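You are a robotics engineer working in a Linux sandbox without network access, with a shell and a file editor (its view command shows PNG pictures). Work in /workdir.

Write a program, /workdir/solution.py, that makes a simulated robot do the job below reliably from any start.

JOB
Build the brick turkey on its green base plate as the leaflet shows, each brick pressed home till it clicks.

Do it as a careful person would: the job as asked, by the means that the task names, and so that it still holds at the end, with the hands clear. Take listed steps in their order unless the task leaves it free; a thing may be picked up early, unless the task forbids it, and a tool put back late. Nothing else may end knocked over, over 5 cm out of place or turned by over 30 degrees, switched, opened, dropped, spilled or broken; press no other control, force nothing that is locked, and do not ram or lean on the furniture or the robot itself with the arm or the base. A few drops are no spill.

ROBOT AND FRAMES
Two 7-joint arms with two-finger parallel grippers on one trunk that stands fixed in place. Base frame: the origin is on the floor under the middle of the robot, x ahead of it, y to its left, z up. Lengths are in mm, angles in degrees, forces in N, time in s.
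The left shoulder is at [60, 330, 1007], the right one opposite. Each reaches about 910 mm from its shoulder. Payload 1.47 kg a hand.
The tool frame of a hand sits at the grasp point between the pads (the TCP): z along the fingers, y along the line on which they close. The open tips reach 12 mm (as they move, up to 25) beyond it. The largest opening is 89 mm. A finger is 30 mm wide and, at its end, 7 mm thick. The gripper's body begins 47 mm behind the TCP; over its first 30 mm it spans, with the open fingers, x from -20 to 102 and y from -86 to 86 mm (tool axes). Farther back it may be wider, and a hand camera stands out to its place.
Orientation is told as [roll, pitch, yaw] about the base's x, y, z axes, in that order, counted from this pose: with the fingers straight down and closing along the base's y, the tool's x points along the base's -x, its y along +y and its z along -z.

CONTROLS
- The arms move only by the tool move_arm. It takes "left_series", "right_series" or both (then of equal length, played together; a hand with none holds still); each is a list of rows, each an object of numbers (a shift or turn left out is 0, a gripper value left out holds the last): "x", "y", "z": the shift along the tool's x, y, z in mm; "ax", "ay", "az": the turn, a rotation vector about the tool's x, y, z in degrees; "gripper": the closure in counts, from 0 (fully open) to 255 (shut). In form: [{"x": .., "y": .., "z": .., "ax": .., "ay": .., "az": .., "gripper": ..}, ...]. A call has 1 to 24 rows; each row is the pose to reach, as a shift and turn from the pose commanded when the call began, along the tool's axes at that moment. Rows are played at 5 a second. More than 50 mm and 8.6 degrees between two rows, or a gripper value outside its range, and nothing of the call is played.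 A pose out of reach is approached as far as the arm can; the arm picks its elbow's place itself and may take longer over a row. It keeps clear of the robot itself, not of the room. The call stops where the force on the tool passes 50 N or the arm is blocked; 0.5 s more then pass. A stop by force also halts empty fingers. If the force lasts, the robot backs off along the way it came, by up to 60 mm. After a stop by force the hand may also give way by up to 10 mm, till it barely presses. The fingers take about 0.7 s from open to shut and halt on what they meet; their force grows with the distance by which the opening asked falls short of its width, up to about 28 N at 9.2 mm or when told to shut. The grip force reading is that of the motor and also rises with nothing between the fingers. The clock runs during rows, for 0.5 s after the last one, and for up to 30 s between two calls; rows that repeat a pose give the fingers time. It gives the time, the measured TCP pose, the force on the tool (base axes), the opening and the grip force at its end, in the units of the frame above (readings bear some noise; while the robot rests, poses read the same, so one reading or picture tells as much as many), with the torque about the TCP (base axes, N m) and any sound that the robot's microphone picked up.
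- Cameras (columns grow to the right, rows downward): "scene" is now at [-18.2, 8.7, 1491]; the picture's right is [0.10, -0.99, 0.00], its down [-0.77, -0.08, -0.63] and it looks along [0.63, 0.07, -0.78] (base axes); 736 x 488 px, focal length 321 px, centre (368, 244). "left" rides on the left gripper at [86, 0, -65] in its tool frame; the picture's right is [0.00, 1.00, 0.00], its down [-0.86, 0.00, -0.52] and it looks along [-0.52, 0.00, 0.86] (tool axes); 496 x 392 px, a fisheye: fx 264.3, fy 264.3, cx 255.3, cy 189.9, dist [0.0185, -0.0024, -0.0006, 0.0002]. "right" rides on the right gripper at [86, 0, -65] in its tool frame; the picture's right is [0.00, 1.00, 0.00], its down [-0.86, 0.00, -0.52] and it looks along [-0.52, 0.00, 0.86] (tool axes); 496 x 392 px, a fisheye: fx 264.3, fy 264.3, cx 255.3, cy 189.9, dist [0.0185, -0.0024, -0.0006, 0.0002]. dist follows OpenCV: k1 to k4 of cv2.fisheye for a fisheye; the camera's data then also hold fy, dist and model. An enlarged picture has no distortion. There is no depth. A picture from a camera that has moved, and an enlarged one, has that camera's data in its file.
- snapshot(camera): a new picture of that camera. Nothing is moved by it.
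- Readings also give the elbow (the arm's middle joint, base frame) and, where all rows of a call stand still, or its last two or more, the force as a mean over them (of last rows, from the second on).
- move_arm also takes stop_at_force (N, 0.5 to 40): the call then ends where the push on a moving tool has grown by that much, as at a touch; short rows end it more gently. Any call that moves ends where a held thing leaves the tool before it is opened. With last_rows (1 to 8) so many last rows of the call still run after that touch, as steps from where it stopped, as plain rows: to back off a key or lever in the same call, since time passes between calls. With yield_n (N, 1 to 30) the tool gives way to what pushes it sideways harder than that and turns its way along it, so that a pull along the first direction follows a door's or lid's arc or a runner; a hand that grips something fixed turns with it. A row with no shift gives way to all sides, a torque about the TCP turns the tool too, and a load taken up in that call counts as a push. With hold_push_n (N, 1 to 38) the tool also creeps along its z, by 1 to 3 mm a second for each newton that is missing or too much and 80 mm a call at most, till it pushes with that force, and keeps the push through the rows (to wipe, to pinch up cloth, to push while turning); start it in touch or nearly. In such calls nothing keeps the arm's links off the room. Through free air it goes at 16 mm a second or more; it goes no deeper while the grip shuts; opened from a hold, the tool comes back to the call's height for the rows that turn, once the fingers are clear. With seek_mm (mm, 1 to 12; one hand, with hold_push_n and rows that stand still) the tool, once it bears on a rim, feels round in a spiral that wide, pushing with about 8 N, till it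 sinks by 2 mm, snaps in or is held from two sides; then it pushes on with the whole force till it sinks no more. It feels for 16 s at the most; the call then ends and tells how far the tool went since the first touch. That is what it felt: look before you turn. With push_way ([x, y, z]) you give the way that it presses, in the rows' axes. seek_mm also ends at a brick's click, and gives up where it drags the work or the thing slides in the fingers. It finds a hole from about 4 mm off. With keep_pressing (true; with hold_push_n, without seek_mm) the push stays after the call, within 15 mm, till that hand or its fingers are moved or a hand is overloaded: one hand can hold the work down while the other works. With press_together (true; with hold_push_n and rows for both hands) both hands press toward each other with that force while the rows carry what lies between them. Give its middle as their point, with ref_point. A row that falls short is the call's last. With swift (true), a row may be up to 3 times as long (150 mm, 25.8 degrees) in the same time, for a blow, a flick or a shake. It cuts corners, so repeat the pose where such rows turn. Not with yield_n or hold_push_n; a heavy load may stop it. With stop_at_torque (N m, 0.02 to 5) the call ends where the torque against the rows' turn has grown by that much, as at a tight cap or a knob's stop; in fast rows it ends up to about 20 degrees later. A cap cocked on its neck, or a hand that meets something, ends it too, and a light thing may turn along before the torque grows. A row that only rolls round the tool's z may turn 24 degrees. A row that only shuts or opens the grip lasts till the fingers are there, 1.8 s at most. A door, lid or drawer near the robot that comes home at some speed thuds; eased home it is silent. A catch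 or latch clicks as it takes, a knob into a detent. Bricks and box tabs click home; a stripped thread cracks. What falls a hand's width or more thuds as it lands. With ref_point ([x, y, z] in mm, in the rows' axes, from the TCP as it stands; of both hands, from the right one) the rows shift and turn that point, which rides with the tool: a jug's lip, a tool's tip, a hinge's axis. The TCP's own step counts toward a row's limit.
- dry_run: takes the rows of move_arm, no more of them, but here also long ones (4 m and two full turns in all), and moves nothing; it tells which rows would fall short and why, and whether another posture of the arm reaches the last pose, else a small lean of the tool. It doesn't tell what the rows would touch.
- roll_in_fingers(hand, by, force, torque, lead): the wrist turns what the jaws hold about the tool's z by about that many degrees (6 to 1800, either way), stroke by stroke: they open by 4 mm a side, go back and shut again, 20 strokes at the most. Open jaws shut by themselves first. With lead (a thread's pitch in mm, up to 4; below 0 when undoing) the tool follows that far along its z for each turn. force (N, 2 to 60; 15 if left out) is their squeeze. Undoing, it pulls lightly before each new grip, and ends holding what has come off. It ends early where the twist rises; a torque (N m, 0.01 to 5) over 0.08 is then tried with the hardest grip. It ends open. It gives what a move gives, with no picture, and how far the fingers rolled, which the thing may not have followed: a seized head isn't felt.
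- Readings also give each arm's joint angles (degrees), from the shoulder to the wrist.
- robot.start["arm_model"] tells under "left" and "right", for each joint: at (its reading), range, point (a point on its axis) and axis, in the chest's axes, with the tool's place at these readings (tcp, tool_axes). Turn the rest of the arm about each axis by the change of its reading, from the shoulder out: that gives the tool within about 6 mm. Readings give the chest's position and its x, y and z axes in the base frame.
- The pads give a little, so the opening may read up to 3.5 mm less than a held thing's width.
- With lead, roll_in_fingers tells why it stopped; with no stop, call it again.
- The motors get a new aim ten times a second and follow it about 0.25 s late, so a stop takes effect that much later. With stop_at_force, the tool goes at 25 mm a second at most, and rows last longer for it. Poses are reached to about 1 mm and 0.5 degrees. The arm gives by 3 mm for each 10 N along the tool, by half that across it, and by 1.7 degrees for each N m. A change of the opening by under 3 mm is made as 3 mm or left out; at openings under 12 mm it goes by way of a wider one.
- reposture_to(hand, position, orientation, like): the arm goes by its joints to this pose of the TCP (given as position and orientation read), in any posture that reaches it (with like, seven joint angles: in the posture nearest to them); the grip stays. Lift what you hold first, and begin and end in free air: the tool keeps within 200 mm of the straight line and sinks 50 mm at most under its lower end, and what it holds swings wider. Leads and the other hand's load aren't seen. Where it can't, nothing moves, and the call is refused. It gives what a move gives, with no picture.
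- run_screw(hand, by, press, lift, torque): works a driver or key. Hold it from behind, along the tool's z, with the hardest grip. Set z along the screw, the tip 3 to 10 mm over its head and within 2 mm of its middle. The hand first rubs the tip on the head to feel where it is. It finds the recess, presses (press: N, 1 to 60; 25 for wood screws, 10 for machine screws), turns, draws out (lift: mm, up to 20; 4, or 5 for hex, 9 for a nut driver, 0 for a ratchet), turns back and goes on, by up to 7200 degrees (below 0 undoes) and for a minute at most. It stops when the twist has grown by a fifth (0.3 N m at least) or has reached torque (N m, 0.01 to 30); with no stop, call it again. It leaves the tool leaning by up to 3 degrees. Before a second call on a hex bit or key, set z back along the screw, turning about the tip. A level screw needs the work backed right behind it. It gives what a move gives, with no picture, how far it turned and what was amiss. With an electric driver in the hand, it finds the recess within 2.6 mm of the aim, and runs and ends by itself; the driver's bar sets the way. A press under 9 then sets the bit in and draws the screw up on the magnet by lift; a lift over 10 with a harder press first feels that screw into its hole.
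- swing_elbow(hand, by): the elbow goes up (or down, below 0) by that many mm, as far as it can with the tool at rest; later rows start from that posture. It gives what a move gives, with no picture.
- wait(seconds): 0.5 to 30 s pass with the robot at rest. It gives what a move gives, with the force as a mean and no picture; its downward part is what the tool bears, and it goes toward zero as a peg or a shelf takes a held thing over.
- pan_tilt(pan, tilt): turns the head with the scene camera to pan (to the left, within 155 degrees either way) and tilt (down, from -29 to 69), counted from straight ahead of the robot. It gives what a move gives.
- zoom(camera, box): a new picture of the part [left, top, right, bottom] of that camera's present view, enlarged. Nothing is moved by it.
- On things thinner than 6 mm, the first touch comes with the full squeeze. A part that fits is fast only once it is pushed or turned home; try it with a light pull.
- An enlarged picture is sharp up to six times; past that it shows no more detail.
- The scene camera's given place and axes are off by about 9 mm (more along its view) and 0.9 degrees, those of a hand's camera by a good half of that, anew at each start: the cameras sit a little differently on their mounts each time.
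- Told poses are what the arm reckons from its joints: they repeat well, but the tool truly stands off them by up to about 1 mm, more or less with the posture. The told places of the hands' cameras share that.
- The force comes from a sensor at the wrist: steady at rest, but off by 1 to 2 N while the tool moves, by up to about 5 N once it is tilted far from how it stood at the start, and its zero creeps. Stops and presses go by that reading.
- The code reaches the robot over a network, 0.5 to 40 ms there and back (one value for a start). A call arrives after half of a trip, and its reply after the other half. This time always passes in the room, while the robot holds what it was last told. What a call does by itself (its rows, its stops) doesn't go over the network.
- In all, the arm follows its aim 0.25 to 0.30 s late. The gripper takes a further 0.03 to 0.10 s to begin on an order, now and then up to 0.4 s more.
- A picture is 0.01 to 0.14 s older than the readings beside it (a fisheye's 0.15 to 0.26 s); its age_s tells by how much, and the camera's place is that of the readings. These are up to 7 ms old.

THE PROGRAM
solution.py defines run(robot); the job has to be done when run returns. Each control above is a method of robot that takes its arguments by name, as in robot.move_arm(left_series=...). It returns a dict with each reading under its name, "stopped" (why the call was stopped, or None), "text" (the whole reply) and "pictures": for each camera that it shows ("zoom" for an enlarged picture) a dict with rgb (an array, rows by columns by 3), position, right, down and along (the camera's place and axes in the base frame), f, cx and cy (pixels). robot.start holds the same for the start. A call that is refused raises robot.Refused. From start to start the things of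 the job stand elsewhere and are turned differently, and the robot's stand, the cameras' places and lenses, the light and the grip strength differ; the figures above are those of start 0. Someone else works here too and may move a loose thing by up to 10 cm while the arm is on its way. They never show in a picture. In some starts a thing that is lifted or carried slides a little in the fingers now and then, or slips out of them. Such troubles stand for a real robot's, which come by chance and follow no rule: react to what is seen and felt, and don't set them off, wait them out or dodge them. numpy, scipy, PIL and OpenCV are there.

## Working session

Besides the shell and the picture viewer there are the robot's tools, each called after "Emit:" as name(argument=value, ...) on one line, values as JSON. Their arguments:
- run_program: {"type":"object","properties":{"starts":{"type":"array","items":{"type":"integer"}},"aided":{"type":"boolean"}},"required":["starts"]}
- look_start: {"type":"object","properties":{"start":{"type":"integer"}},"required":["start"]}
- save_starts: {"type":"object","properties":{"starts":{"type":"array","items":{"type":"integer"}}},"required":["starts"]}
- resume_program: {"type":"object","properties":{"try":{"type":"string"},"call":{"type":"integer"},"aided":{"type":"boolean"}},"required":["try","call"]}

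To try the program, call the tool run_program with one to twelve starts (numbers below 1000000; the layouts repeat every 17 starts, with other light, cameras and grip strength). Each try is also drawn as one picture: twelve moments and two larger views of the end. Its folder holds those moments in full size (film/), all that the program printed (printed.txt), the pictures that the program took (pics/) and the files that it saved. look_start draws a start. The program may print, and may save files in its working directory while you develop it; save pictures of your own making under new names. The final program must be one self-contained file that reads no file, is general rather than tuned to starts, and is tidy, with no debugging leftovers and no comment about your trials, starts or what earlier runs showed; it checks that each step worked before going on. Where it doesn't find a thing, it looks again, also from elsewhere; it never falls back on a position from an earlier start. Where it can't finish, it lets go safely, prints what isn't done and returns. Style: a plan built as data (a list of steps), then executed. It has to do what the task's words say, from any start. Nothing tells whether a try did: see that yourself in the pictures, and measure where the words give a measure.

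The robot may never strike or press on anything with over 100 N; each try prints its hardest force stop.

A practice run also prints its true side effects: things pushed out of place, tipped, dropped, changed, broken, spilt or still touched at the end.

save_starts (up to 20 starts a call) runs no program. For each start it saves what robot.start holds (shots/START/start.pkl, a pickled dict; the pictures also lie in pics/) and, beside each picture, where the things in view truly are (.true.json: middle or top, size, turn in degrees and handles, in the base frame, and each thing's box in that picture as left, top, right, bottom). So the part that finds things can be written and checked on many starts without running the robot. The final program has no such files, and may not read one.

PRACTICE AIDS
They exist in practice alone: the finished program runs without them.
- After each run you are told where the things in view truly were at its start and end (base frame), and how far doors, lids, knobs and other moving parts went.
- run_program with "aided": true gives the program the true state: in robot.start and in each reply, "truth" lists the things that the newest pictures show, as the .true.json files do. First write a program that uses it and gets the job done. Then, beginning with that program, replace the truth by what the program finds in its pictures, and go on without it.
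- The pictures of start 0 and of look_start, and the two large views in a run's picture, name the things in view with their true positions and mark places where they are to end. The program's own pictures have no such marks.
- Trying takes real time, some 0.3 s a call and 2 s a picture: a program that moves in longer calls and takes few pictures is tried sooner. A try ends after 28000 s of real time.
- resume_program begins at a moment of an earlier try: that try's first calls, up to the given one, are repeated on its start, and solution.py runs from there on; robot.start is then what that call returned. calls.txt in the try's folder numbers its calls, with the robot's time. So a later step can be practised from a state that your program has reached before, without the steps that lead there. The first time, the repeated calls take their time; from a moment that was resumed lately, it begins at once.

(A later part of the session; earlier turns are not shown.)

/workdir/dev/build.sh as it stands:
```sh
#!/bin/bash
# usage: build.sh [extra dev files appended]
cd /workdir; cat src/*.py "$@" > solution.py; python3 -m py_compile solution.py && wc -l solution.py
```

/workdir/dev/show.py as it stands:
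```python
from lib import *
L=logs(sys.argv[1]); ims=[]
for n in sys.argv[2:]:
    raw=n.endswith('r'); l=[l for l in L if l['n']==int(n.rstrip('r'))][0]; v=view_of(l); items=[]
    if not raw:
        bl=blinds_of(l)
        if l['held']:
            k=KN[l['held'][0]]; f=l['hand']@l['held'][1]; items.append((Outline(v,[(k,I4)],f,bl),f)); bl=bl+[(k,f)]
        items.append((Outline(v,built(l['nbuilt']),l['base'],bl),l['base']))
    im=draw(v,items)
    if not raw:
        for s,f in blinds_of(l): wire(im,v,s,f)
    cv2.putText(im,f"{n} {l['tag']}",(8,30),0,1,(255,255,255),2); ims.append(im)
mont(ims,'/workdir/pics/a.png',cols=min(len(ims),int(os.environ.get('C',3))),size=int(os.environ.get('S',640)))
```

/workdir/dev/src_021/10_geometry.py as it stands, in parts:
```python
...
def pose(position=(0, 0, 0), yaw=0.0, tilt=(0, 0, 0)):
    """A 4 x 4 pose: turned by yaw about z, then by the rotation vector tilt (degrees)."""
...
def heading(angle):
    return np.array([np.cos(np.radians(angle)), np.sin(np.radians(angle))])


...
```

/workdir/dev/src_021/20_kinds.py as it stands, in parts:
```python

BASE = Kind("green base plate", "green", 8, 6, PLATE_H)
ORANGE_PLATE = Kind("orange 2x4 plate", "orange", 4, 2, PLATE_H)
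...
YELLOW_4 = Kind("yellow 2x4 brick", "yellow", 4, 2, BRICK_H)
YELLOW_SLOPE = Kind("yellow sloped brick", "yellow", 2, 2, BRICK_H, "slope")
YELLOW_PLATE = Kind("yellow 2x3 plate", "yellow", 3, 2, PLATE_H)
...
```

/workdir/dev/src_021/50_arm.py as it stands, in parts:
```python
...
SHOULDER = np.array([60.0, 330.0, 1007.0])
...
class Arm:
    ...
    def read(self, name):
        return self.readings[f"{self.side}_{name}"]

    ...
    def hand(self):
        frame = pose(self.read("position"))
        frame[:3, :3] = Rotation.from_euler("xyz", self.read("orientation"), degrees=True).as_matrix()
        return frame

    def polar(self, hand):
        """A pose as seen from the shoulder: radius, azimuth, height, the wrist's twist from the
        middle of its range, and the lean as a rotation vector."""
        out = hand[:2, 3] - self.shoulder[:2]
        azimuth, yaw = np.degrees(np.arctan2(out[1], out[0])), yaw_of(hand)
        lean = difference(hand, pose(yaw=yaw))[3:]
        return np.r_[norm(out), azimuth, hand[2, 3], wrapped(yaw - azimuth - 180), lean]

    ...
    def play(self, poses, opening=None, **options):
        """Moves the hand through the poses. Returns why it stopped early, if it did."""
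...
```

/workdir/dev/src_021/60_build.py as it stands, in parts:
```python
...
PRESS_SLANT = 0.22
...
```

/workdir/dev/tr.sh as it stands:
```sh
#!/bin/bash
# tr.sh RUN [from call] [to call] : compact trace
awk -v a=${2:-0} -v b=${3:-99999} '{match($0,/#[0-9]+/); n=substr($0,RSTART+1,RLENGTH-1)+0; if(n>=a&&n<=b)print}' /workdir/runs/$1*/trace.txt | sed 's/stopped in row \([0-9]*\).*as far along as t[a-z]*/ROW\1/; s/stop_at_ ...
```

View /workdir/runs/021_start0/film.png

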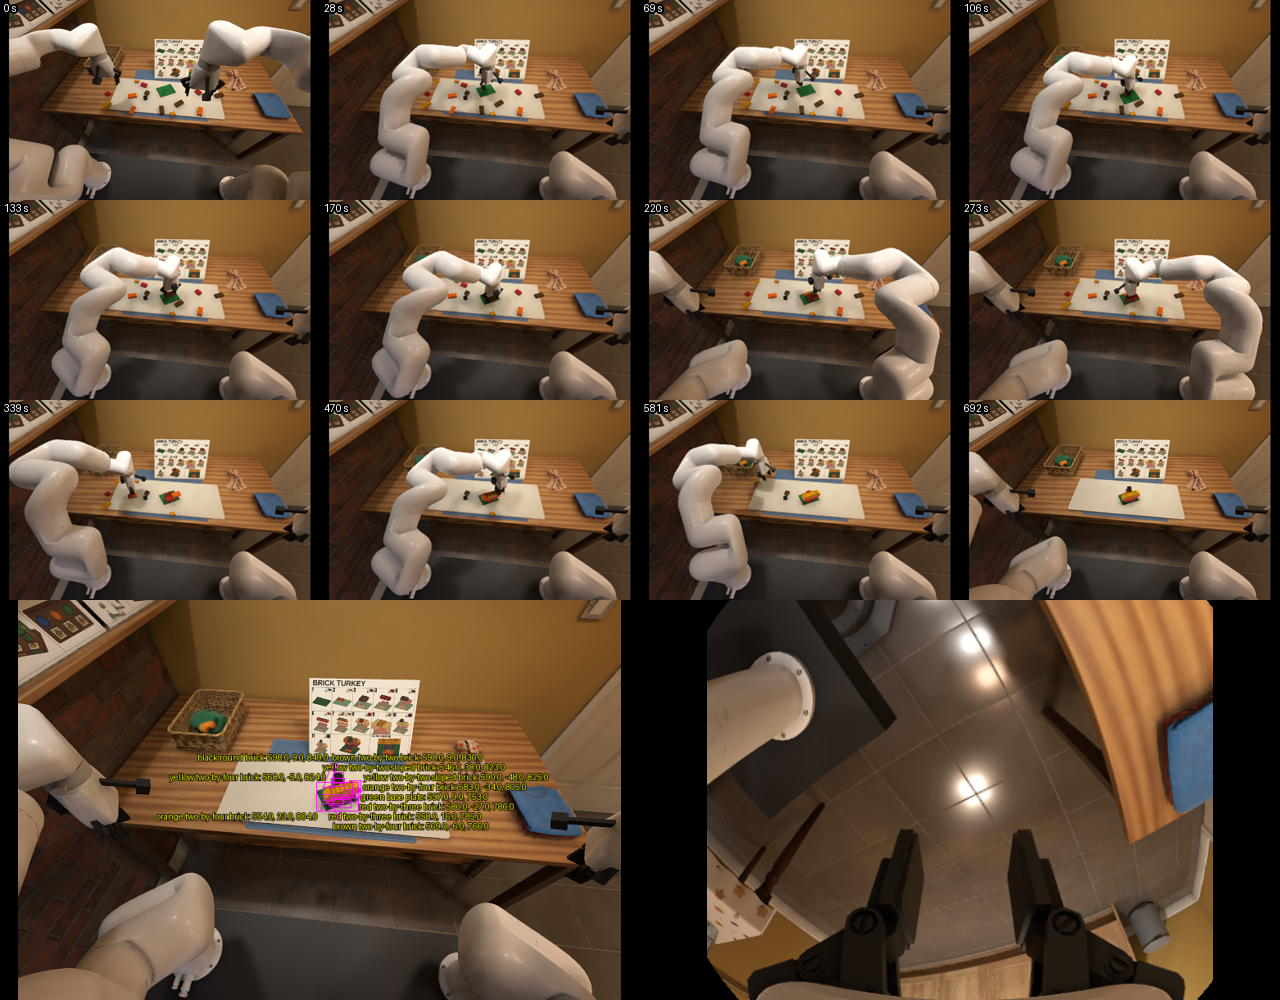

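```bash
cd /workdir; W=165 dev/tr.sh 021_start0 250 366 | grep -v -E "^\[[0-9]* #[0-9]*\] (pick|attach|drive_home|way|held|settled|  )" | sed 's/yellow sloped brick/slope/; s/green base plate/base/; s/stopped in row/ROW/' | cut -c1-150 | awk 'NR<=75'; grep -o "heard': '[a-z, ]*'" runs/021_start*/trace.txt | sort | uniq -c
```

```text
[402 #250] move l 16 [599.9, -58.1, 880.0] [0.4, 0.0, 119.3] F [-0.4, 1.5, 0.5] w 31.6 28.2 
[402 #252] spot slope 1 ('0.86 0.90', [-0.1, 0.8, 0.1, -1.1, -0.0, 0.4], '[598.4 -54.9 849.1] yaw -60.1 tilt [-1.1 0.3]')
[402 #252] spot base 10 ('0.78 0.86', [-0.2, 0.7, -0.0, 0.1, 0.1, 0.0], '[600.4 5.4 748. ] yaw 119.6 tilt [0.1 0.3]')
[402 #252] in hand [ 4. -0.4 -31.4] yaw -179.9 tilt [-0.1 -0.2] rel [-2.82 -0.48 37.11 0.23 -0.09 -0.12]
[404 #253] move l 1 [600.3, -57.9, 876.6] [0.4, 0.0, 119.3] F [-0.2, 1.6, 0.3] w 31.6 27.5 
[406 #254] move l 6 {'stop': 5.0} [599.7, -57.9, 849.1] [0.4, 0.0, 119.3] F [0.0, 1.3, 0.6] w 31.6 28.3 
[407 #255] move l 2 [598.5, -56.1, 849.7] [0.4, 0.1, 119.3] F [0.0, 1.3, 0.4] w 31.6 28.0 
[408 #256] move l 7 {'stop': 2.5} [598.5, -56.0, 847.1] [0.4, 0.0, 119.3] F [0.4, 1.2, 0.9] w 31.6 28.1 ROW 4 ( 
[408 #256] TOUCH [-0.35 -0.11 3.8 0.23 -0.09 -0.12]
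[409 #257] move l 1 [598.1, -55.9, 849.8] [0.4, 0.1, 119.3] F [-0.2, 1.2, 0.0] w 31.6 27.9 
[411 #258] move l 7 {'stop': 2.5} [598.5, -56.3, 847.0] [0.4, 0.0, 119.3] F [0.1, 1.2, 1.0] w 31.6 27.8 ROW 5 ( 
[411 #258] TOUCH [-0.61 0.03 3.7 0.23 -0.09 -0.12]
[411 #259] move l 1 [598.4, -56.2, 849.2] [0.4, 0.0, 119.3] F [-0.1, 1.2, 0.4] w 31.6 27.7 
[413 #260] move l 7 {'stop': 2.5} [598.6, -56.5, 847.0] [0.4, 0.0, 119.3] F [0.3, 1.3, 0.8] w 31.6 28.1 ROW 5 ( 
[413 #260] TOUCH [-0.83 0.05 3.7 0.23 -0.09 -0.12]
[414 #261] move l 1 [598.6, -56.5, 848.9] [0.4, 0.0, 119.3] F [-0.3, 1.6, 0.5] w 31.6 27.8 
[415 #262] move l 7 {'stop': 2.5} [598.8, -56.8, 846.9] [0.4, 0.0, 119.3] F [-0.2, 1.5, 1.0] w 31.6 27.9 ROW 5 ( 
[415 #262] TOUCH [-1.19 0.02 3.6 0.23 -0.09 -0.12]
[419 #263] move l 18 {'stop': 28.0} [598.4, -56.6, 844.1] [0.1, 0.6, 119.4] F [0.0, 1.4, -0.3] w 31.6 28.1 ROW 17 {'heard': 'pop'}
[419 #263] PRESSED step 7 (slope) grip click False [-1.15 0.11 0.77 -0.07 0.51 -0.02]
[420 #264] move l 1 [598.4, -55.8, 845.0] [0.1, 0.6, 119.4] F [-0.2, 1.4, 0.2] w 39.6 0.1 
[422 #265] move l 1 [598.8, -54.7, 885.0] [0.1, 0.6, 119.4] F [-0.1, 1.5, 0.1] w 39.6 0.0 
[423 #267] spot slope 1 ('0.90 0.93', [0.6, -1.5, 3.2, 2.0, 1.0, -0.5], '[597. -53.7 815.1] yaw -60.9 tilt [2.1 1.2]')
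[423 #267] spot base 10 ('0.76 0.84', [-0.1, 0.0, 0.4, 0.9, 0.4, -0.2], '[600.3 5.4 748.3] yaw 119.3 tilt [0.9 0.5]')
[423 #267] measured [-1.44 -0.15 2.91 -0.02 -2.3 -0.14]
[423 #267] home False
[426 #268] move l 1 [598.4, -56.5, 892.9] [0.0, -2.2, 119.4] F [-0.2, 1.4, 0.4] w 43.6 0.0 
[427 #270] spot slope 1 ('0.90 0.92', [-0.1, -0.2, -0.2, -0.0, 0.5, 0.1], '[596.9 -53.9 814.9] yaw -60.8 tilt [2.1 1.6]')
[428 #271] move l 1 [598.0, -55.5, 871.8] [0.2, -0.1, 119.1] F [-0.4, 1.4, -0.1] w 43.6 0.1 
[430 #272] move l 5 {'stop': 5} [598.7, -56.1, 847.6] [0.1, -0.1, 119.2] F [-0.2, 1.5, 0.6] w 43.6 0.1 
[431 #273] move l 1 [598.6, -56.1, 847.6] [0.1, -0.1, 119.1] F [-0.3, 1.7, 0.8] w 31.6 27.9 
[432 #274] move l 5 [599.2, -56.7, 883.0] [0.1, -0.1, 119.1] F [-0.4, 1.5, 0.5] w 31.6 28.0 
[434 #276] spot slope 1 ('0.82 0.87', [-0.4, 1.1, -0.7, 1.3, 1.6, 0.8], '[597.4 -53.8 849.5] yaw -60.1 tilt [1.3 1.6]')
[434 #276] spot base 10 ('0.73 0.83', [-1.6, 1.7, 0.1, 1.0, 0.7, -0.6], '[599. 6.8 748.4] yaw 118.6 tilt [1. 0.7]')
[434 #276] in hand [ 3.4 0.1 -33.5] yaw -179.2 tilt [ 0.7 -1.8] rel [-4. -1.56 37.45 0.72 -1.83 1.33]
[435 #277] move l 1 [597.0, -55.2, 879.2] [-0.6, 1.5, 118.0] F [-0.2, 1.4, 0.2] w 31.6 27.5 
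[437 #278] move l 6 {'stop': 5.0} [596.6, -55.3, 852.0] [-0.6, 1.4, 118.0] F [0.0, 1.3, 0.4] w 31.6 27.5 
[438 #279] move l 2 [595.1, -52.9, 851.3] [-0.7, 1.5, 117.5] F [0.2, 1.4, 0.5] w 31.6 28.1 
[439 #280] move l 2 [595.0, -53.3, 851.6] [-0.7, 1.6, 117.5] F [-0.3, 1.5, 0.6] w 31.6 27.6 
[440 #281] move l 7 {'stop': 2.5} [595.3, -53.1, 848.9] [-0.7, 1.6, 117.5] F [0.2, 1.5, 0.9] w 31.6 28.1 ROW 5 ( 
[440 #281] TOUCH [ 0.01 -0.42 3.26 -0.08 -0.13 -0.26]
[445 #282] move l 18 {'stop': 28.0} [595.2, -54.0, 845.3] [-1.4, 3.1, 117.5] F [-0.1, 1.4, 0.3] w 31.6 28.4 ROW 18 
[445 #282] PRESSED step 7 (slope) grip click False [-1.63 -0.3 -0.38 -0.75 1.39 -0.23]
[446 #283] move l 1 [595.4, -54.0, 845.3] [-1.4, 3.1, 117.5] F [-0.2, 1.4, 0.1] w 39.6 0.2 
[447 #284] move l 1 [595.7, -54.5, 883.4] [-1.4, 3.1, 117.5] F [-0.3, 1.5, 0.3] w 39.6 0.0 
[448 #286] spot slope 1 ('0.86 0.89', [1.2, -1.0, 3.8, 1.7, 1.5, -1.0], '[595.3 -52. 815.9] yaw -62.5 tilt [1.7 1.5]')
[448 #286] spot base 10 ('0.72 0.79', [-1.4, 1.8, 1.1, 1.9, 1.0, -0.3], '[597.9 8.2 749.2] yaw 118.2 tilt [1.9 1.1]')
[448 #286] measured [-3.27 -1.38 3.4 0.53 -2.17 -0.43]
[448 #286] home False
[451 #287] move l 1 [597.5, -55.0, 893.4] [0.5, -2.2, 117.6] F [-0.2, 1.6, 0.4] w 42.8 0.0 
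[452 #289] spot slope 1 ('0.88 0.90', [-0.1, -0.2, -0.4, 0.2, 0.6, 0.2], '[595.2 -52.2 815.4] yaw -62.3 tilt [1.9 2.1]')
[453 #290] move l 1 [596.1, -54.3, 872.7] [-0.1, 0.0, 117.1] F [-0.3, 1.6, 0.6] w 42.8 0.1 
[455 #291] move l 6 {'stop': 5} [597.1, -53.9, 847.2] [-0.1, 0.0, 117.1] F [-0.5, 1.4, 0.3] w 42.8 0.1 
[456 #292] move l 1 [597.1, -53.8, 847.7] [-0.1, 0.0, 117.1] F [-0.4, 1.4, 0.6] w 31.6 27.8 
[458 #293] move l 5 [595.6, -53.0, 882.6] [0.0, 0.0, 117.8] F [-0.4, 1.6, 0.5] w 31.6 27.8 
[459 #295] spot slope 1 ('0.84 0.89', [0.2, 1.2, -0.6, 1.1, 1.0, 0.1], '[594.2 -50.6 849.5] yaw -62.2 tilt [1. 1.1]')
[459 #295] spot base 10 ('0.68 0.73', [-0.1, 0.0, -0.1, 0.4, 0.3, 0.1], '[598.1 7.7 748.4] yaw 118.1 tilt [0.4 0.3]')
[459 #295] in hand [ 2.4 -0.1 -32.9] yaw 179.7 tilt [ 0.1 -0. ] rel [-1.8 -1.16 37.34 0.08 0.05 -0.47]
[461 #296] move l 1 [594.6, -54.4, 878.7] [-0.1, 0.0, 118.3] F [-0.3, 1.6, 0.6] w 31.6 28.2 
[462 #297] move l 6 {'stop': 5.0} [594.8, -53.9, 850.8] [0.0, -0.1, 118.3] F [-0.3, 1.7, 0.3] w 31.6 27.5 {'heard': 'pop'}
[463 #298] move l 2 [593.9, -52.0, 851.4] [0.0, 0.0, 118.3] F [-0.2, 1.4, 0.5] w 31.6 27.6 
[465 #299] move l 7 {'stop': 2.5} [594.0, -52.5, 846.8] [0.0, 0.0, 118.3] F [-0.1, 1.4, 0.7] w 31.6 27.9 ROW 6 ( 
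[465 #299] TOUCH [-0.61 -0.11 1.74 0.08 0.05 0.03]
[466 #300] move l 1 [593.9, -52.1, 848.6] [0.0, -0.1, 118.3] F [-0.4, 1.7, -0.4] w 31.6 27.9 
[467 #301] move l 2 [594.2, -52.3, 852.0] [-0.1, 0.0, 118.3] F [-0.2, 1.4, 0.6] w 31.6 27.6 
[468 #302] move l 2 [593.8, -52.2, 851.3] [0.0, -0.1, 118.3] F [-0.3, 1.3, 0.7] w 31.6 27.9 
[470 #303] move l 7 {'stop': 2.5} [594.4, -52.5, 847.6] [0.0, -0.1, 118.3] F [-0.5, 1.5, 1.1] w 31.6 27.6 ROW 6 ( 
[470 #303] TOUCH [-0.74 -0.46 2.54 0.08 -0.05 0.03]
[470 #304] move l 1 [594.0, -52.3, 849.6] [0.0, -0.1, 118.3] F [-0.6, 1.6, 0.3] w 31.6 28.2 
[472 #305] move l 7 {'stop': 2.5} [594.2, -52.5, 847.7] [0.0, -0.1, 118.3] F [-0.7, 1.8, 0.6] w 31.6 27.7 ROW 4 ( 
[472 #305] TOUCH [-0.64 -0.28 2.64 0.08 -0.05 0.03]
[473 #306] move l 1 [594.0, -52.1, 850.4] [0.0, 0.0, 118.3] F [-0.6, 1.7, 0.3] w 31.6 28.2 
[474 #307] move l 7 {'stop': 2.5} [594.5, -52.5, 847.6] [0.0, 0.0, 118.3] F [-0.3, 1.4, 1.0] w 31.6 28.3 ROW 4 ( 
[474 #307] TOUCH [-0.84 -0.55 2.54 0.08 0.05 0.03]
[478 #308] move l 18 {'stop': 28.0} [593.9, -52.9, 841.2] [-0.7, 1.3, 118.3] F [-2.0, 2.2, 27.5] w 31.6 27.6 {'heard': 'click'}
     16 runs/021_start0/trace.txt:heard': 'click'
      2 runs/021_start0/trace.txt:heard': 'pop'
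     15 runs/021_start10/trace.txt:heard': 'click'
     15 runs/021_start15/trace.txt:heard': 'click'
     15 runs/021_start8/trace.txt:heard': 'click'
```

```bash
cd /workdir
cat > dev/x_exp.py <<'E'


def run(robot):
    a=object.__new__(Arm); a.robot,a.side,a.readings,a.sign,a.clicks=robot,'left',robot.start,1,0; a.shoulder=SHOULDER; a.aim=a.hand; a.parked=False
    start=a.hand; inward=-heading(a.polar(start)[1]); out=[]
    for i in range(1,40):
        d=i*1.0; goal=pose(np.r_[PRESS_SLANT*inward*max(0,d-3),-d])@start
        rows=[goal]; a.play(rows); a.aim=goal
        F=a.read('ft_force'); out.append(f"{a.hand[2,3]:.1f}/{F[2]:.0f}"+(f"*{a.readings.get('heard')}*" if a.readings.get('heard') else ''))
        if F[2]>44 or a.readings['stopped']: break
    print(' '.join(out), F, a.read('orientation'))
E
dev/build.sh dev/x_exp.py; sed -n 250,258p runs/021_start0/calls.txt | cut -c1-100
```

```text
1479 solution.py
250 401.5 s move_arm
251 402.5 s wait
252 402.5 s zoom
253 404.1 s move_arm
254 405.9 s move_arm
255 406.9 s move_arm
256 408.3 s move_arm
257 409.1 s move_arm
258 410.6 s move_arm
```

Emit:
resume_program(try="021_start0", call=255)

```text
start 0: the program ran to its end; ended at 438 s after 39 calls; force stops 0; side effects: turkey is still touched; picture: runs/022_start0/film.png
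truly, at the start (base frame, mm): green base plate middle [669.0, 33.0, 753.0], turned -61.0 degrees; orange two-by-four building plate middle [463.0, 248.0, 753.0], turned 171.0 degrees; brown two-by-four brick middle [479.0, 48.0, 760.0], turned -170.0 degrees; brown two-by-four brick middle [654.0, -365.0, 760.0], turned 112.0 degrees; red two-by-three brick middle [670.0, -214.0, 760.0], turned 42.0 degrees; red two-by-three brick middle [702.0, 209.0, 760.0], turned -106.0 degrees; brown two-by-four brick middle [547.0, -69.0, 760.0], turned -49.0 degrees; orange two-by-four brick middle [495.0, -211.0, 760.0], turned -11.0 degrees; orange two-by-four brick middle [583.0, 275.0, 760.0], turned 108.0 degrees; yellow two-by-four brick middle [480.0, 435.0, 758.0], turned -30.0 degrees; yellow two-by-two sloped brick middle [458.0, -26.0, 760.0], turned 26.0 degrees; yellow two-by-two sloped brick middle [743.0, 275.0, 760.0], turned -7.0 degrees; red two-by-two brick middle [589.0, 468.0, 752.0], turned -26.0 degrees; yellow two-by-three building plate middle [720.0, 438.0, 751.0], turned -59.0 degrees; brown two-by-two brick middle [623.0, 172.0, 760.0], turned -18.0 degrees; black round brick middle [573.0, 176.0, 760.0], turned -92.0 degrees
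truly, at the end (base frame, mm): green base plate middle [601.0, 4.0, 753.0], turned -60.0 degrees; orange two-by-four building plate middle [629.0, 20.0, 760.0], turned 120.0 degrees; brown two-by-four brick middle [601.0, 4.0, 766.0], turned -60.0 degrees; brown two-by-four brick middle [601.0, 4.0, 785.0], turned 120.0 degrees; red two-by-three brick middle [561.0, 8.0, 786.0], turned 120.0 degrees; red two-by-three brick middle [585.0, -33.0, 785.0], turned 120.0 degrees; brown two-by-four brick middle [573.0, -12.0, 766.0], turned -60.0 degrees; orange two-by-four brick middle [589.0, -40.0, 804.0], turned -60.0 degrees; orange two-by-four brick middle [558.0, 15.0, 805.0], turned 120.0 degrees; yellow two-by-four brick middle [574.0, -13.0, 824.0], turned -60.0 degrees; yellow two-by-two sloped brick middle [458.0, -26.0, 760.0], turned 27.0 degrees; yellow two-by-two sloped brick middle [598.0, -55.0, 823.0], turned -60.0 degrees; red two-by-two brick middle [589.0, 468.0, 752.0], turned -26.0 degrees; yellow two-by-three building plate middle [720.0, 438.0, 751.0], turned -59.0 degrees; brown two-by-two brick middle [623.0, 172.0, 760.0], turned -18.0 degrees; black round brick middle [573.0, 176.0, 760.0], turned -92.0 degrees
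848.5/0 847.2/0 846.9/2 846.9/4 846.9/4 846.9/4 845.5/6 845.5/7 845.5/8 845.5/9 845.4/10 843.6/8 843.2/9 843.1/10 843.1/10 843.1/11*click* 843.1/13 843.0/14 843.0/15 843.0/16 843.0/18 842.9/19 842.9/20 842.7/21 842.6/22 842.6/24 842.1/25 842.0/26 841.9/27 841.8/28 841.7/28 841.0/28 840.9/29 840.5/30 840.1/30 839.6/31 838.6/30*pop* 838.6/32*pop* 838.6/33 [-1.9, 2.2, 33.3] [-1.1, 1.4, 119.6]
```

```bash
cd /workdir
W=165 dev/tr.sh 021_start8 233 239 | cut -c1-150; W=165 dev/tr.sh 021_start8 313 319 | cut -c1-150;  W=165 dev/tr.sh 021_start0 158 161 | cut -c1-150; grep -E "  way|set_down|\] do " runs/021_start15/trace.txt | sed 's/  */ /g' | cut -c1-110 | head -34; cd dev; python3 show.py 021_start8 237 317
```

```text
[356 #233] move l 1 [555.6, 60.8, 823.8] [-0.2, -0.1, 95.5] F [0.8, 0.2, 0.2] w 39.6 0.1 
[356 #233] drive_home step 6 (orange 2x4 brick)
[357 #234] move l 1 [555.4, 61.2, 864.1] [-0.3, -0.1, 95.5] F [0.3, 0.5, 0.8] w 39.6 0.1 
[357 #234] home True
[357 #234] attached [16.4, 24.4, 13.8, 102.9, -7.4, 53.3, -51.1]
[357 #234] do step 7 (yellow 2x4 brick)
[357 #234] pick
[357 #234] way left yellow 2x4 brick [707.3 421.8 748.7] yaw 172.0 tilt [ 0.2 -0.2] cost 78 opening 43.4
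[360 #235] move l 12 [706.7, 422.4, 825.8] [-0.3, -0.2, 172.0] F [0.2, 0.1, 0.4] w 43.6 0.1 
[361 #237] spot yellow 2x4 brick 1 ('0.90 0.97', [-1.4, 0.3, 0.2, 0.2, 0.1, 0.2], '[705.9 422. 748.9] yaw 172.2 tilt [ 0.5 -0. ]')
[362 #238] move l 1 [704.8, 422.1, 804.6] [0.1, 0.0, 172.5] F [0.6, 0.5, -0.1] w 43.6 0.0 
[364 #239] move l 5 {'stop': 5} [705.0, 422.3, 783.7] [0.0, 0.0, 172.5] F [0.9, 0.1, 0.4] w 43.6 0.3 stopped in row 5 ( 
[364 #239] SETBACK in pick the fingers met something beside the yellow 2x4 brick
[364 #239] empty
[464 #314] spot red 2x2 brick 1 ('0.88 0.94', [-6.5, 5.9, 4.3, -19.5, 2.3, 10.2], '[703.4 484.2 745.7] yaw 89.7 tilt [-19. -0.]')
[467 #315] move l 8 [708.7, 493.8, 821.2] [18.8, 0.1, 179.8] F [0.1, -0.3, 0.0] w 43.6 0.0 
[468 #317] spot red 2x2 brick 1 ('0.89 0.94', [0.1, 0.3, 0.3, 0.7, 0.0, -0.2], '[703.5 484.5 746. ] yaw 89.5 tilt [-18.3 0. ]')
[469 #318] move l 1 [709.0, 502.5, 800.7] [18.2, 0.2, 179.2] F [0.4, 0.7, 0.5] w 43.6 0.0 
[470 #319] move l 11 {'stop': 3} [709.2, 499.2, 791.2] [18.1, 0.4, 179.3] F [0.3, 0.2, 0.4] w 43.6 0.0 stopped in row 6 ( 
[470 #319] SETBACK in pick the fingers met something beside the red 2x2 brick
[470 #319] empty
[257 #158] move r 1 [562.4, 7.1, 811.7] [0.0, 0.3, -60.2] F [0.1, -0.1, 0.1] w 31.6 28.2 
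[258 #159] move r 7 {'stop': 2.5} [562.5, 7.5, 809.7] [0.0, 0.3, -60.2] F [0.3, 0.1, 0.5] w 31.6 27.5 stopped in row 5 ( 
[258 #159] TOUCH [ 0.78 -0.4 4.09 -0.11 -0.22 0.03]
[262 #160] move r 18 {'stop': 28.0} [562.5, 6.7, 807.7] [0.3, 0.3, -60.2] F [0.1, 0.1, 0.1] w 31.6 27.8 stopped in row 14 
[262 #160] PRESSED step 4 (red 2x3 brick) grip click False [ 0.09 -0.17 2.09 -0.41 -0.22 0.03]
[263 #161] move r 1 [562.9, 6.4, 808.0] [0.3, 0.3, -60.2] F [0.1, 0.0, 0.2] w 39.6 0.1 
[263 #161] drive_home step 4 (red 2x3 brick)
[50 #36] do step 2 (orange 2x4 plate)
[50 #36] way left brown 2x4 brick [589.4 7.9 748.8] yaw 150.5 tilt [-0.1 -0.5] cost 212 opening 75.4
[75 #43] set_down
[82 #47] way left brown 2x4 brick [701.2 -45.7 748.8] yaw 73.6 tilt [-0.1 -1. ] cost 181 opening 75.4
[91 #53] set_down
[99 #57] way left yellow sloped brick [562.3 72.9 748.9] yaw -159.0 tilt [-0.6 1.2] cost 90 opening 43.4
[108 #63] set_down
[122 #68] way left brown 2x4 brick [612.8 132.2 748.8] yaw 13.6 tilt [-0.2 -0. ] cost 4 opening 75.4
[130 #74] set_down
[154 #85] way left orange 2x4 plate [608.9 298.7 748.7] yaw 164.5 tilt [ 0.3 -0.3] cost 133 opening 43.4
[198 #115] do step 3 (brown 2x4 brick)
[198 #115] way left brown 2x4 brick [612.1 192.3 748.4] yaw 150.4 tilt [ 0. -0.] cost 93 opening 75.4
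[224 #133] do step 3 (brown 2x4 brick)
[224 #133] way left brown 2x4 brick [721.1 372. 748.3] yaw -166.3 tilt [ 0.1 -0.1] cost 5 opening 75.4
[251 #149] do step 4 (red 2x3 brick)
[251 #149] way left red 2x3 brick [689.9 297.3 748.7] yaw -103.0 tilt [ 0.2 -0.6] cost 97 opening 43.4
[278 #168] do step 4 (red 2x3 brick)
[278 #168] way right red 2x3 brick [ 664.4 -198.1 748.7] yaw 88.2 tilt [ 0.1 -0.9] cost 288 opening 43.4
[320 #195] do step 4 (red 2x3 brick)
[320 #195] way right red 2x3 brick [ 724.1 -220.4 748.9] yaw 99.4 tilt [ 0. -0.9] cost 258 opening 43.4
[355 #212] do step 5 (brown 2x4 brick)
[355 #212] way right brown 2x4 brick [ 658.9 -266.1 748.9] yaw -175.0 tilt [-0.1 -0.5] cost 91 opening 75.4
[384 #232] do step 6 (orange 2x4 brick)
[384 #232] way right orange 2x4 brick [ 578.6 -179.8 748.8] yaw 95.9 tilt [ 0.1 -0.8] cost 126 opening 43.4
[406 #247] do step 6 (orange 2x4 brick)
[406 #247] way left orange 2x4 brick [810.9 334.6 748.7] yaw 40.7 tilt [ 0.2 -0.1] cost 365 opening 75.4
[422 #255] set_down
[429 #259] way left orange 2x4 brick [696.3 324.8 748.6] yaw -139.2 tilt [-0.1 -0.1] cost 117 opening 43.4
[455 #275] do step 7 (yellow 2x4 brick)
[455 #275] way left yellow 2x4 brick [646.4 410.4 748.8] yaw 158.8 tilt [ 0.4 -0.4] cost 87 opening 43.4
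[480 #290] do step 7 (yellow sloped brick)
[480 #290] way left black round brick [674.8 225.5 748.8] yaw -1.8 tilt [ 0.2 -0.7] cost 6 opening 43.4
[507 #296] set_down
[514 #300] way left black round brick [611.7 168.6 748.4] yaw -2.0 tilt [0. 0.1] cost 0 opening 43.4
```

View /workdir/pics/a.png

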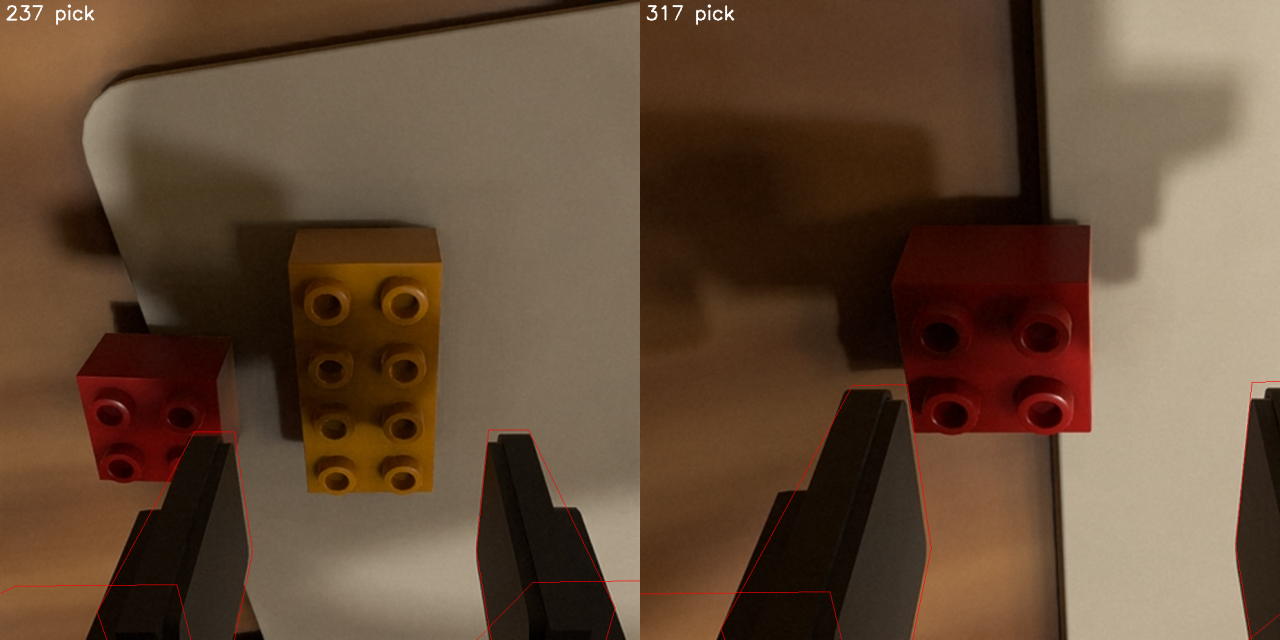

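```bash
cd /workdir && wc -l src/*.py && cat src/00_head.py src/10_geometry.py src/20_kinds.py src/25_plan.py
```

```text
   25 src/00_head.py
  150 src/10_geometry.py
   13 src/20_kinds.py
   42 src/25_plan.py
  118 src/30_view.py
  212 src/40_find.py
  169 src/45_bench.py
  203 src/50_arm.py
   79 src/55_grips.py
  457 src/60_build.py
 1468 total
"""Builds the brick turkey of the leaflet on its green base plate.

Lengths are in mm, angles in degrees, forces in N, and poses are 4 x 4 matrices in the base frame.
"""
from collections import Counter
from contextlib import suppress
from dataclasses import dataclass
from functools import cache, cached_property
from itertools import product

import cv2
import numpy as np
from numpy.linalg import inv, norm
from scipy.optimize import least_squares
from scipy.spatial import ConvexHull
from scipy.spatial.distance import cdist
from scipy.spatial.transform import Rotation

PITCH, PLAY = 16.0, 0.3
BRICK_H, PLATE_H, SLOPE_LIP = 19.2, 6.4, 6.8
STUD_H, STUD_R, HOLE_R = 4.15, 4.6, 2.9
TABLE_GUESS, MAT_THICKNESS = 750.0, 8.0
UP = np.array([0.0, 0.0, 1.0])


# ---------------------------------------------------------------- poses

def pose(position=(0, 0, 0), yaw=0.0, tilt=(0, 0, 0)):
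    """A 4 x 4 pose: turned by yaw about z, then by the rotation vector tilt (degrees)."""
    matrix = np.eye(4)
    turn = Rotation.from_rotvec(tilt, degrees=True) * Rotation.from_euler("z", yaw, degrees=True)
    matrix[:3, :3] = turn.as_matrix()
    matrix[:3, 3] = position
    return matrix


def apply(frame, points):
    return np.asarray(points) @ frame[:3, :3].T + frame[:3, 3]


def nudged(frame, change):
    """The frame shifted by change[:3] and turned about its origin by change[3:], in outer axes."""
    result = pose(tilt=change[3:]) @ frame
    result[:3, 3] = frame[:3, 3] + change[:3]
    return result


def raised(frame, height):
    return pose((0, 0, height)) @ frame


def difference(frame, reference):
    """The change that nudges reference into frame."""
    turn = Rotation.from_matrix(frame[:3, :3] @ reference[:3, :3].T).as_rotvec(degrees=True)
    return np.r_[frame[:3, 3] - reference[:3, 3], turn]


def yaw_of(frame):
    return np.degrees(np.arctan2(frame[1, 0] - frame[0, 1], frame[0, 0] + frame[1, 1]))


def tilt_of(frame):
    return np.degrees(np.arccos(np.clip(frame[2, 2], -1, 1)))


def levelled(frame, height):
    return pose((*frame[:2, 3], height), yaw_of(frame))


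def wrapped(angle):
    return (angle + 180) % 360 - 180


def heading(angle):
    return np.array([np.cos(np.radians(angle)), np.sin(np.radians(angle))])


# ---------------------------------------------------------------- shapes

class Solid:
    """A convex body."""

    def __init__(self, corners):
        self.corners = np.array(corners, float)
        self.planes = np.unique(ConvexHull(self.corners).equations.round(6), axis=0)

    @classmethod
    def box(cls, xs, ys, zs):
        return cls(list(product(xs, ys, zs)))

    def distance(self, points):
        """About how far the points lie outside; negative inside."""
        return (points @ self.planes[:, :3].T + self.planes[:, 3]).max(axis=1)

    def hides(self, points, eye):
        """Whether the sight lines from the points to the eye pass through the body."""
        start = points @ self.planes[:, :3].T + self.planes[:, 3] + 0.15
        rate = (eye - points) @ self.planes[:, :3].T
        crossing = -start / np.where(abs(rate) < 1e-9, 1e-9, rate)
        enter = np.where(rate < 0, crossing, 0).max(axis=1).clip(0)
        leave = np.where(rate >= 0, crossing, 1).min(axis=1)
        return enter < leave


class Kind:
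    """A kind of brick. Its origin is the middle of its underside, x runs along its length,
    and a slope falls toward +x."""

    def __init__(self, name, colour, length, width, height, form="box"):
        self.name, self.colour, self.height, self.form = name, colour, height, form
        self.half = np.array([length, width]) * PITCH / 2 - PLAY
        self.radius = self.half[0] if form == "round" else float(np.hypot(*self.half))
        self.period = 360 if form == "slope" else 90 if length == width else 180
        cells = [(np.arange(n) - (n - 1) / 2) * PITCH for n in (length, width)]
        self.studs = np.array([c for c in product(*cells) if form != "slope" or c[0] < 0])
        x, y = self.half
        if form == "round":
            outline = [(*(x * heading(a)), 0) for a in range(0, 360, 10)]
            depth = (0, 0, height)
        else:
            roof = [(x, SLOPE_LIP), (0, height)] if form == "slope" else [(x, height)]
            outline = [(a, -y, b) for a, b in [(-x, height), (-x, 0), (x, 0)] + roof]
            depth = (0, 2 * y, 0)
        outline, depth = np.array(outline, float), np.array(depth, float)
        self.body = Solid(np.r_[outline, outline + depth])
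        tops = [(*(stud + STUD_R * heading(a)), height + STUD_H) for stud in self.studs for a in range(0, 360, 90)]
        points = np.r_[self.body.corners, tops]
        self.hull = points[ConvexHull(points).vertices]
        edges = self._body_edges(outline, depth)
        self.on_stud = np.arange(len(edges) + len(rims := self._stud_rims())) >= len(edges)
        self.points, self.tangents, *self.faces = np.array(edges + rims).transpose(1, 0, 2)

    @staticmethod
    def _body_edges(outline, depth):
        """Points along the edges of a prism, each with its direction and its two faces' normals."""
        axis = depth / norm(depth)
        sides = np.roll(outline, -1, axis=0) - outline
        normals = np.cross(sides, axis) / norm(sides, axis=1)[:, None]
        normals *= np.sign(normals[0] @ (outline[0] - outline.mean(axis=0)))
        edges = []
        for i, (corner, side, normal) in enumerate(zip(outline, sides, normals)):
            for start, line, other in ((corner, side, -axis), (corner + depth, side, axis),
                                       (corner, depth, normals[i - 1])):
                count = max(1, round(norm(line) / 2))
                edges += [(start + line * (k + 0.5) / count, line / norm(line), normal, other)
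                          for k in range(count)]
        return edges

    def _stud_rims(self):
        rims = []
        for centre, (radius, facing, count) in product(self.studs, ((STUD_R, 1, 12), (HOLE_R, -1, 8))):
            for angle in np.arange(count) * 360 / count:
                out = np.r_[heading(angle), 0]
                rims.append((np.r_[centre, self.height + STUD_H] + radius * out,
                             np.cross(UP, out), UP, facing * out))
        return rims

    def distinct(self, tilts):
        """Those of the tilts that no symmetry of the brick turns into one another."""
        return [t for t in tilts if np.degrees(np.arctan2(t[1], t[0])).round() % 360 < self.period]

    def facing(self, eye):
        """Which edge points show as an edge from this eye: creases that face it, and outlines."""
        a, b = (((eye - self.points) * normal).sum(axis=1) > 0 for normal in self.faces)
        crease = (self.faces[0] * self.faces[1]).sum(axis=1) < 0.9
        return np.where(crease, a | b, a ^ b)

    def hides(self, points, eye):
        hidden = self.body.hides(points, eye)
        for level in (self.height + STUD_H, self.height + STUD_H / 2):
            share = (level - points[:, 2]) / (eye[2] - points[:, 2])
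            through = points[:, :2] + share[:, None] * (eye[:2] - points[:, :2])
            near = cdist(through, self.studs).min(axis=1) < STUD_R + 0.3
            hidden |= near & (share > 1e-3) & (share < 1)
        return hidden


BASE = Kind("green base plate", "green", 8, 6, PLATE_H)
ORANGE_PLATE = Kind("orange 2x4 plate", "orange", 4, 2, PLATE_H)
ORANGE_4 = Kind("orange 2x4 brick", "orange", 4, 2, BRICK_H)
BROWN_4 = Kind("brown 2x4 brick", "brown", 4, 2, BRICK_H)
BROWN_2 = Kind("brown 2x2 brick", "brown", 2, 2, BRICK_H)
RED_3 = Kind("red 2x3 brick", "red", 3, 2, BRICK_H)
RED_2 = Kind("red 2x2 brick", "red", 2, 2, BRICK_H)
YELLOW_4 = Kind("yellow 2x4 brick", "yellow", 4, 2, BRICK_H)
YELLOW_SLOPE = Kind("yellow sloped brick", "yellow", 2, 2, BRICK_H, "slope")
YELLOW_PLATE = Kind("yellow 2x3 plate", "yellow", 3, 2, PLATE_H)
BLACK_ROUND = Kind("black round brick", "black", 2, 2, BRICK_H, "round")


# ---------------------------------------------------------------- the plan

@dataclass(frozen=True)
class Step:
    """One brick of the leaflet. The base plate's x runs along its length and its y toward the tail."""
    number: int                 # the leaflet's step
    kind: Kind
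    centre: tuple               # in studs from the middle of the plate
    level: float                # of its underside, above the plate
    turn: float = 0
    hand_turns: tuple = (0, 180)    # the ways that the hand may stand over the plate
    hand_shift: tuple = (0, 0)      # off the brick's middle, to keep the fingers off its neighbours
    away: tuple = (0, 0)            # the side on which it comes down clear of its neighbours

    @property
    def place(self):
        return pose((*(PITCH * np.array(self.centre)), BASE.height + self.level), self.turn)

    def __str__(self):
        return f"step {self.number} ({self.kind.name})"


FROM_FRONT = (90,)
PLAN = [
    Step(2, ORANGE_PLATE, (0, -2), 0),
    Step(3, BROWN_4, (0, 0), 0, hand_turns=FROM_FRONT, away=(0, 1)),
    Step(3, BROWN_4, (0, 2), 0, hand_turns=(90, 270), away=(0, 1)),
    Step(4, RED_3, (-1.5, 2), BRICK_H),
    Step(4, RED_3, (1.5, 2), BRICK_H, away=(1, 0)),
    Step(5, BROWN_4, (0, 0), BRICK_H, hand_turns=FROM_FRONT, hand_shift=(0, -3), away=(0, -1)),
    Step(6, ORANGE_4, (-2, 2), 2 * BRICK_H, hand_shift=(6, 0)),
    Step(6, ORANGE_4, (2, 2), 2 * BRICK_H, hand_shift=(-6, 0), away=(1, 0)),
    Step(7, YELLOW_4, (0, 2), 3 * BRICK_H),
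    Step(7, YELLOW_SLOPE, (-3, 2), 3 * BRICK_H, turn=180, hand_shift=(-2, 0), away=(-1, 0)),
    Step(7, YELLOW_SLOPE, (3, 2), 3 * BRICK_H, hand_shift=(2, 0), away=(1, 0)),
    Step(8, RED_2, (0, 0), 2 * BRICK_H, hand_turns=FROM_FRONT, hand_shift=(0, -5), away=(0, -1)),
    Step(9, YELLOW_PLATE, (0, -0.5), 3 * BRICK_H, turn=90, hand_turns=FROM_FRONT, hand_shift=(0, 6), away=(0, -1)),
    Step(10, BROWN_2, (0, 0), 3 * BRICK_H + PLATE_H, hand_turns=FROM_FRONT, hand_shift=(0, -3), away=(0, -1)),
    Step(11, BLACK_ROUND, (0, 0), 4 * BRICK_H + PLATE_H, hand_turns=FROM_FRONT),
]
```

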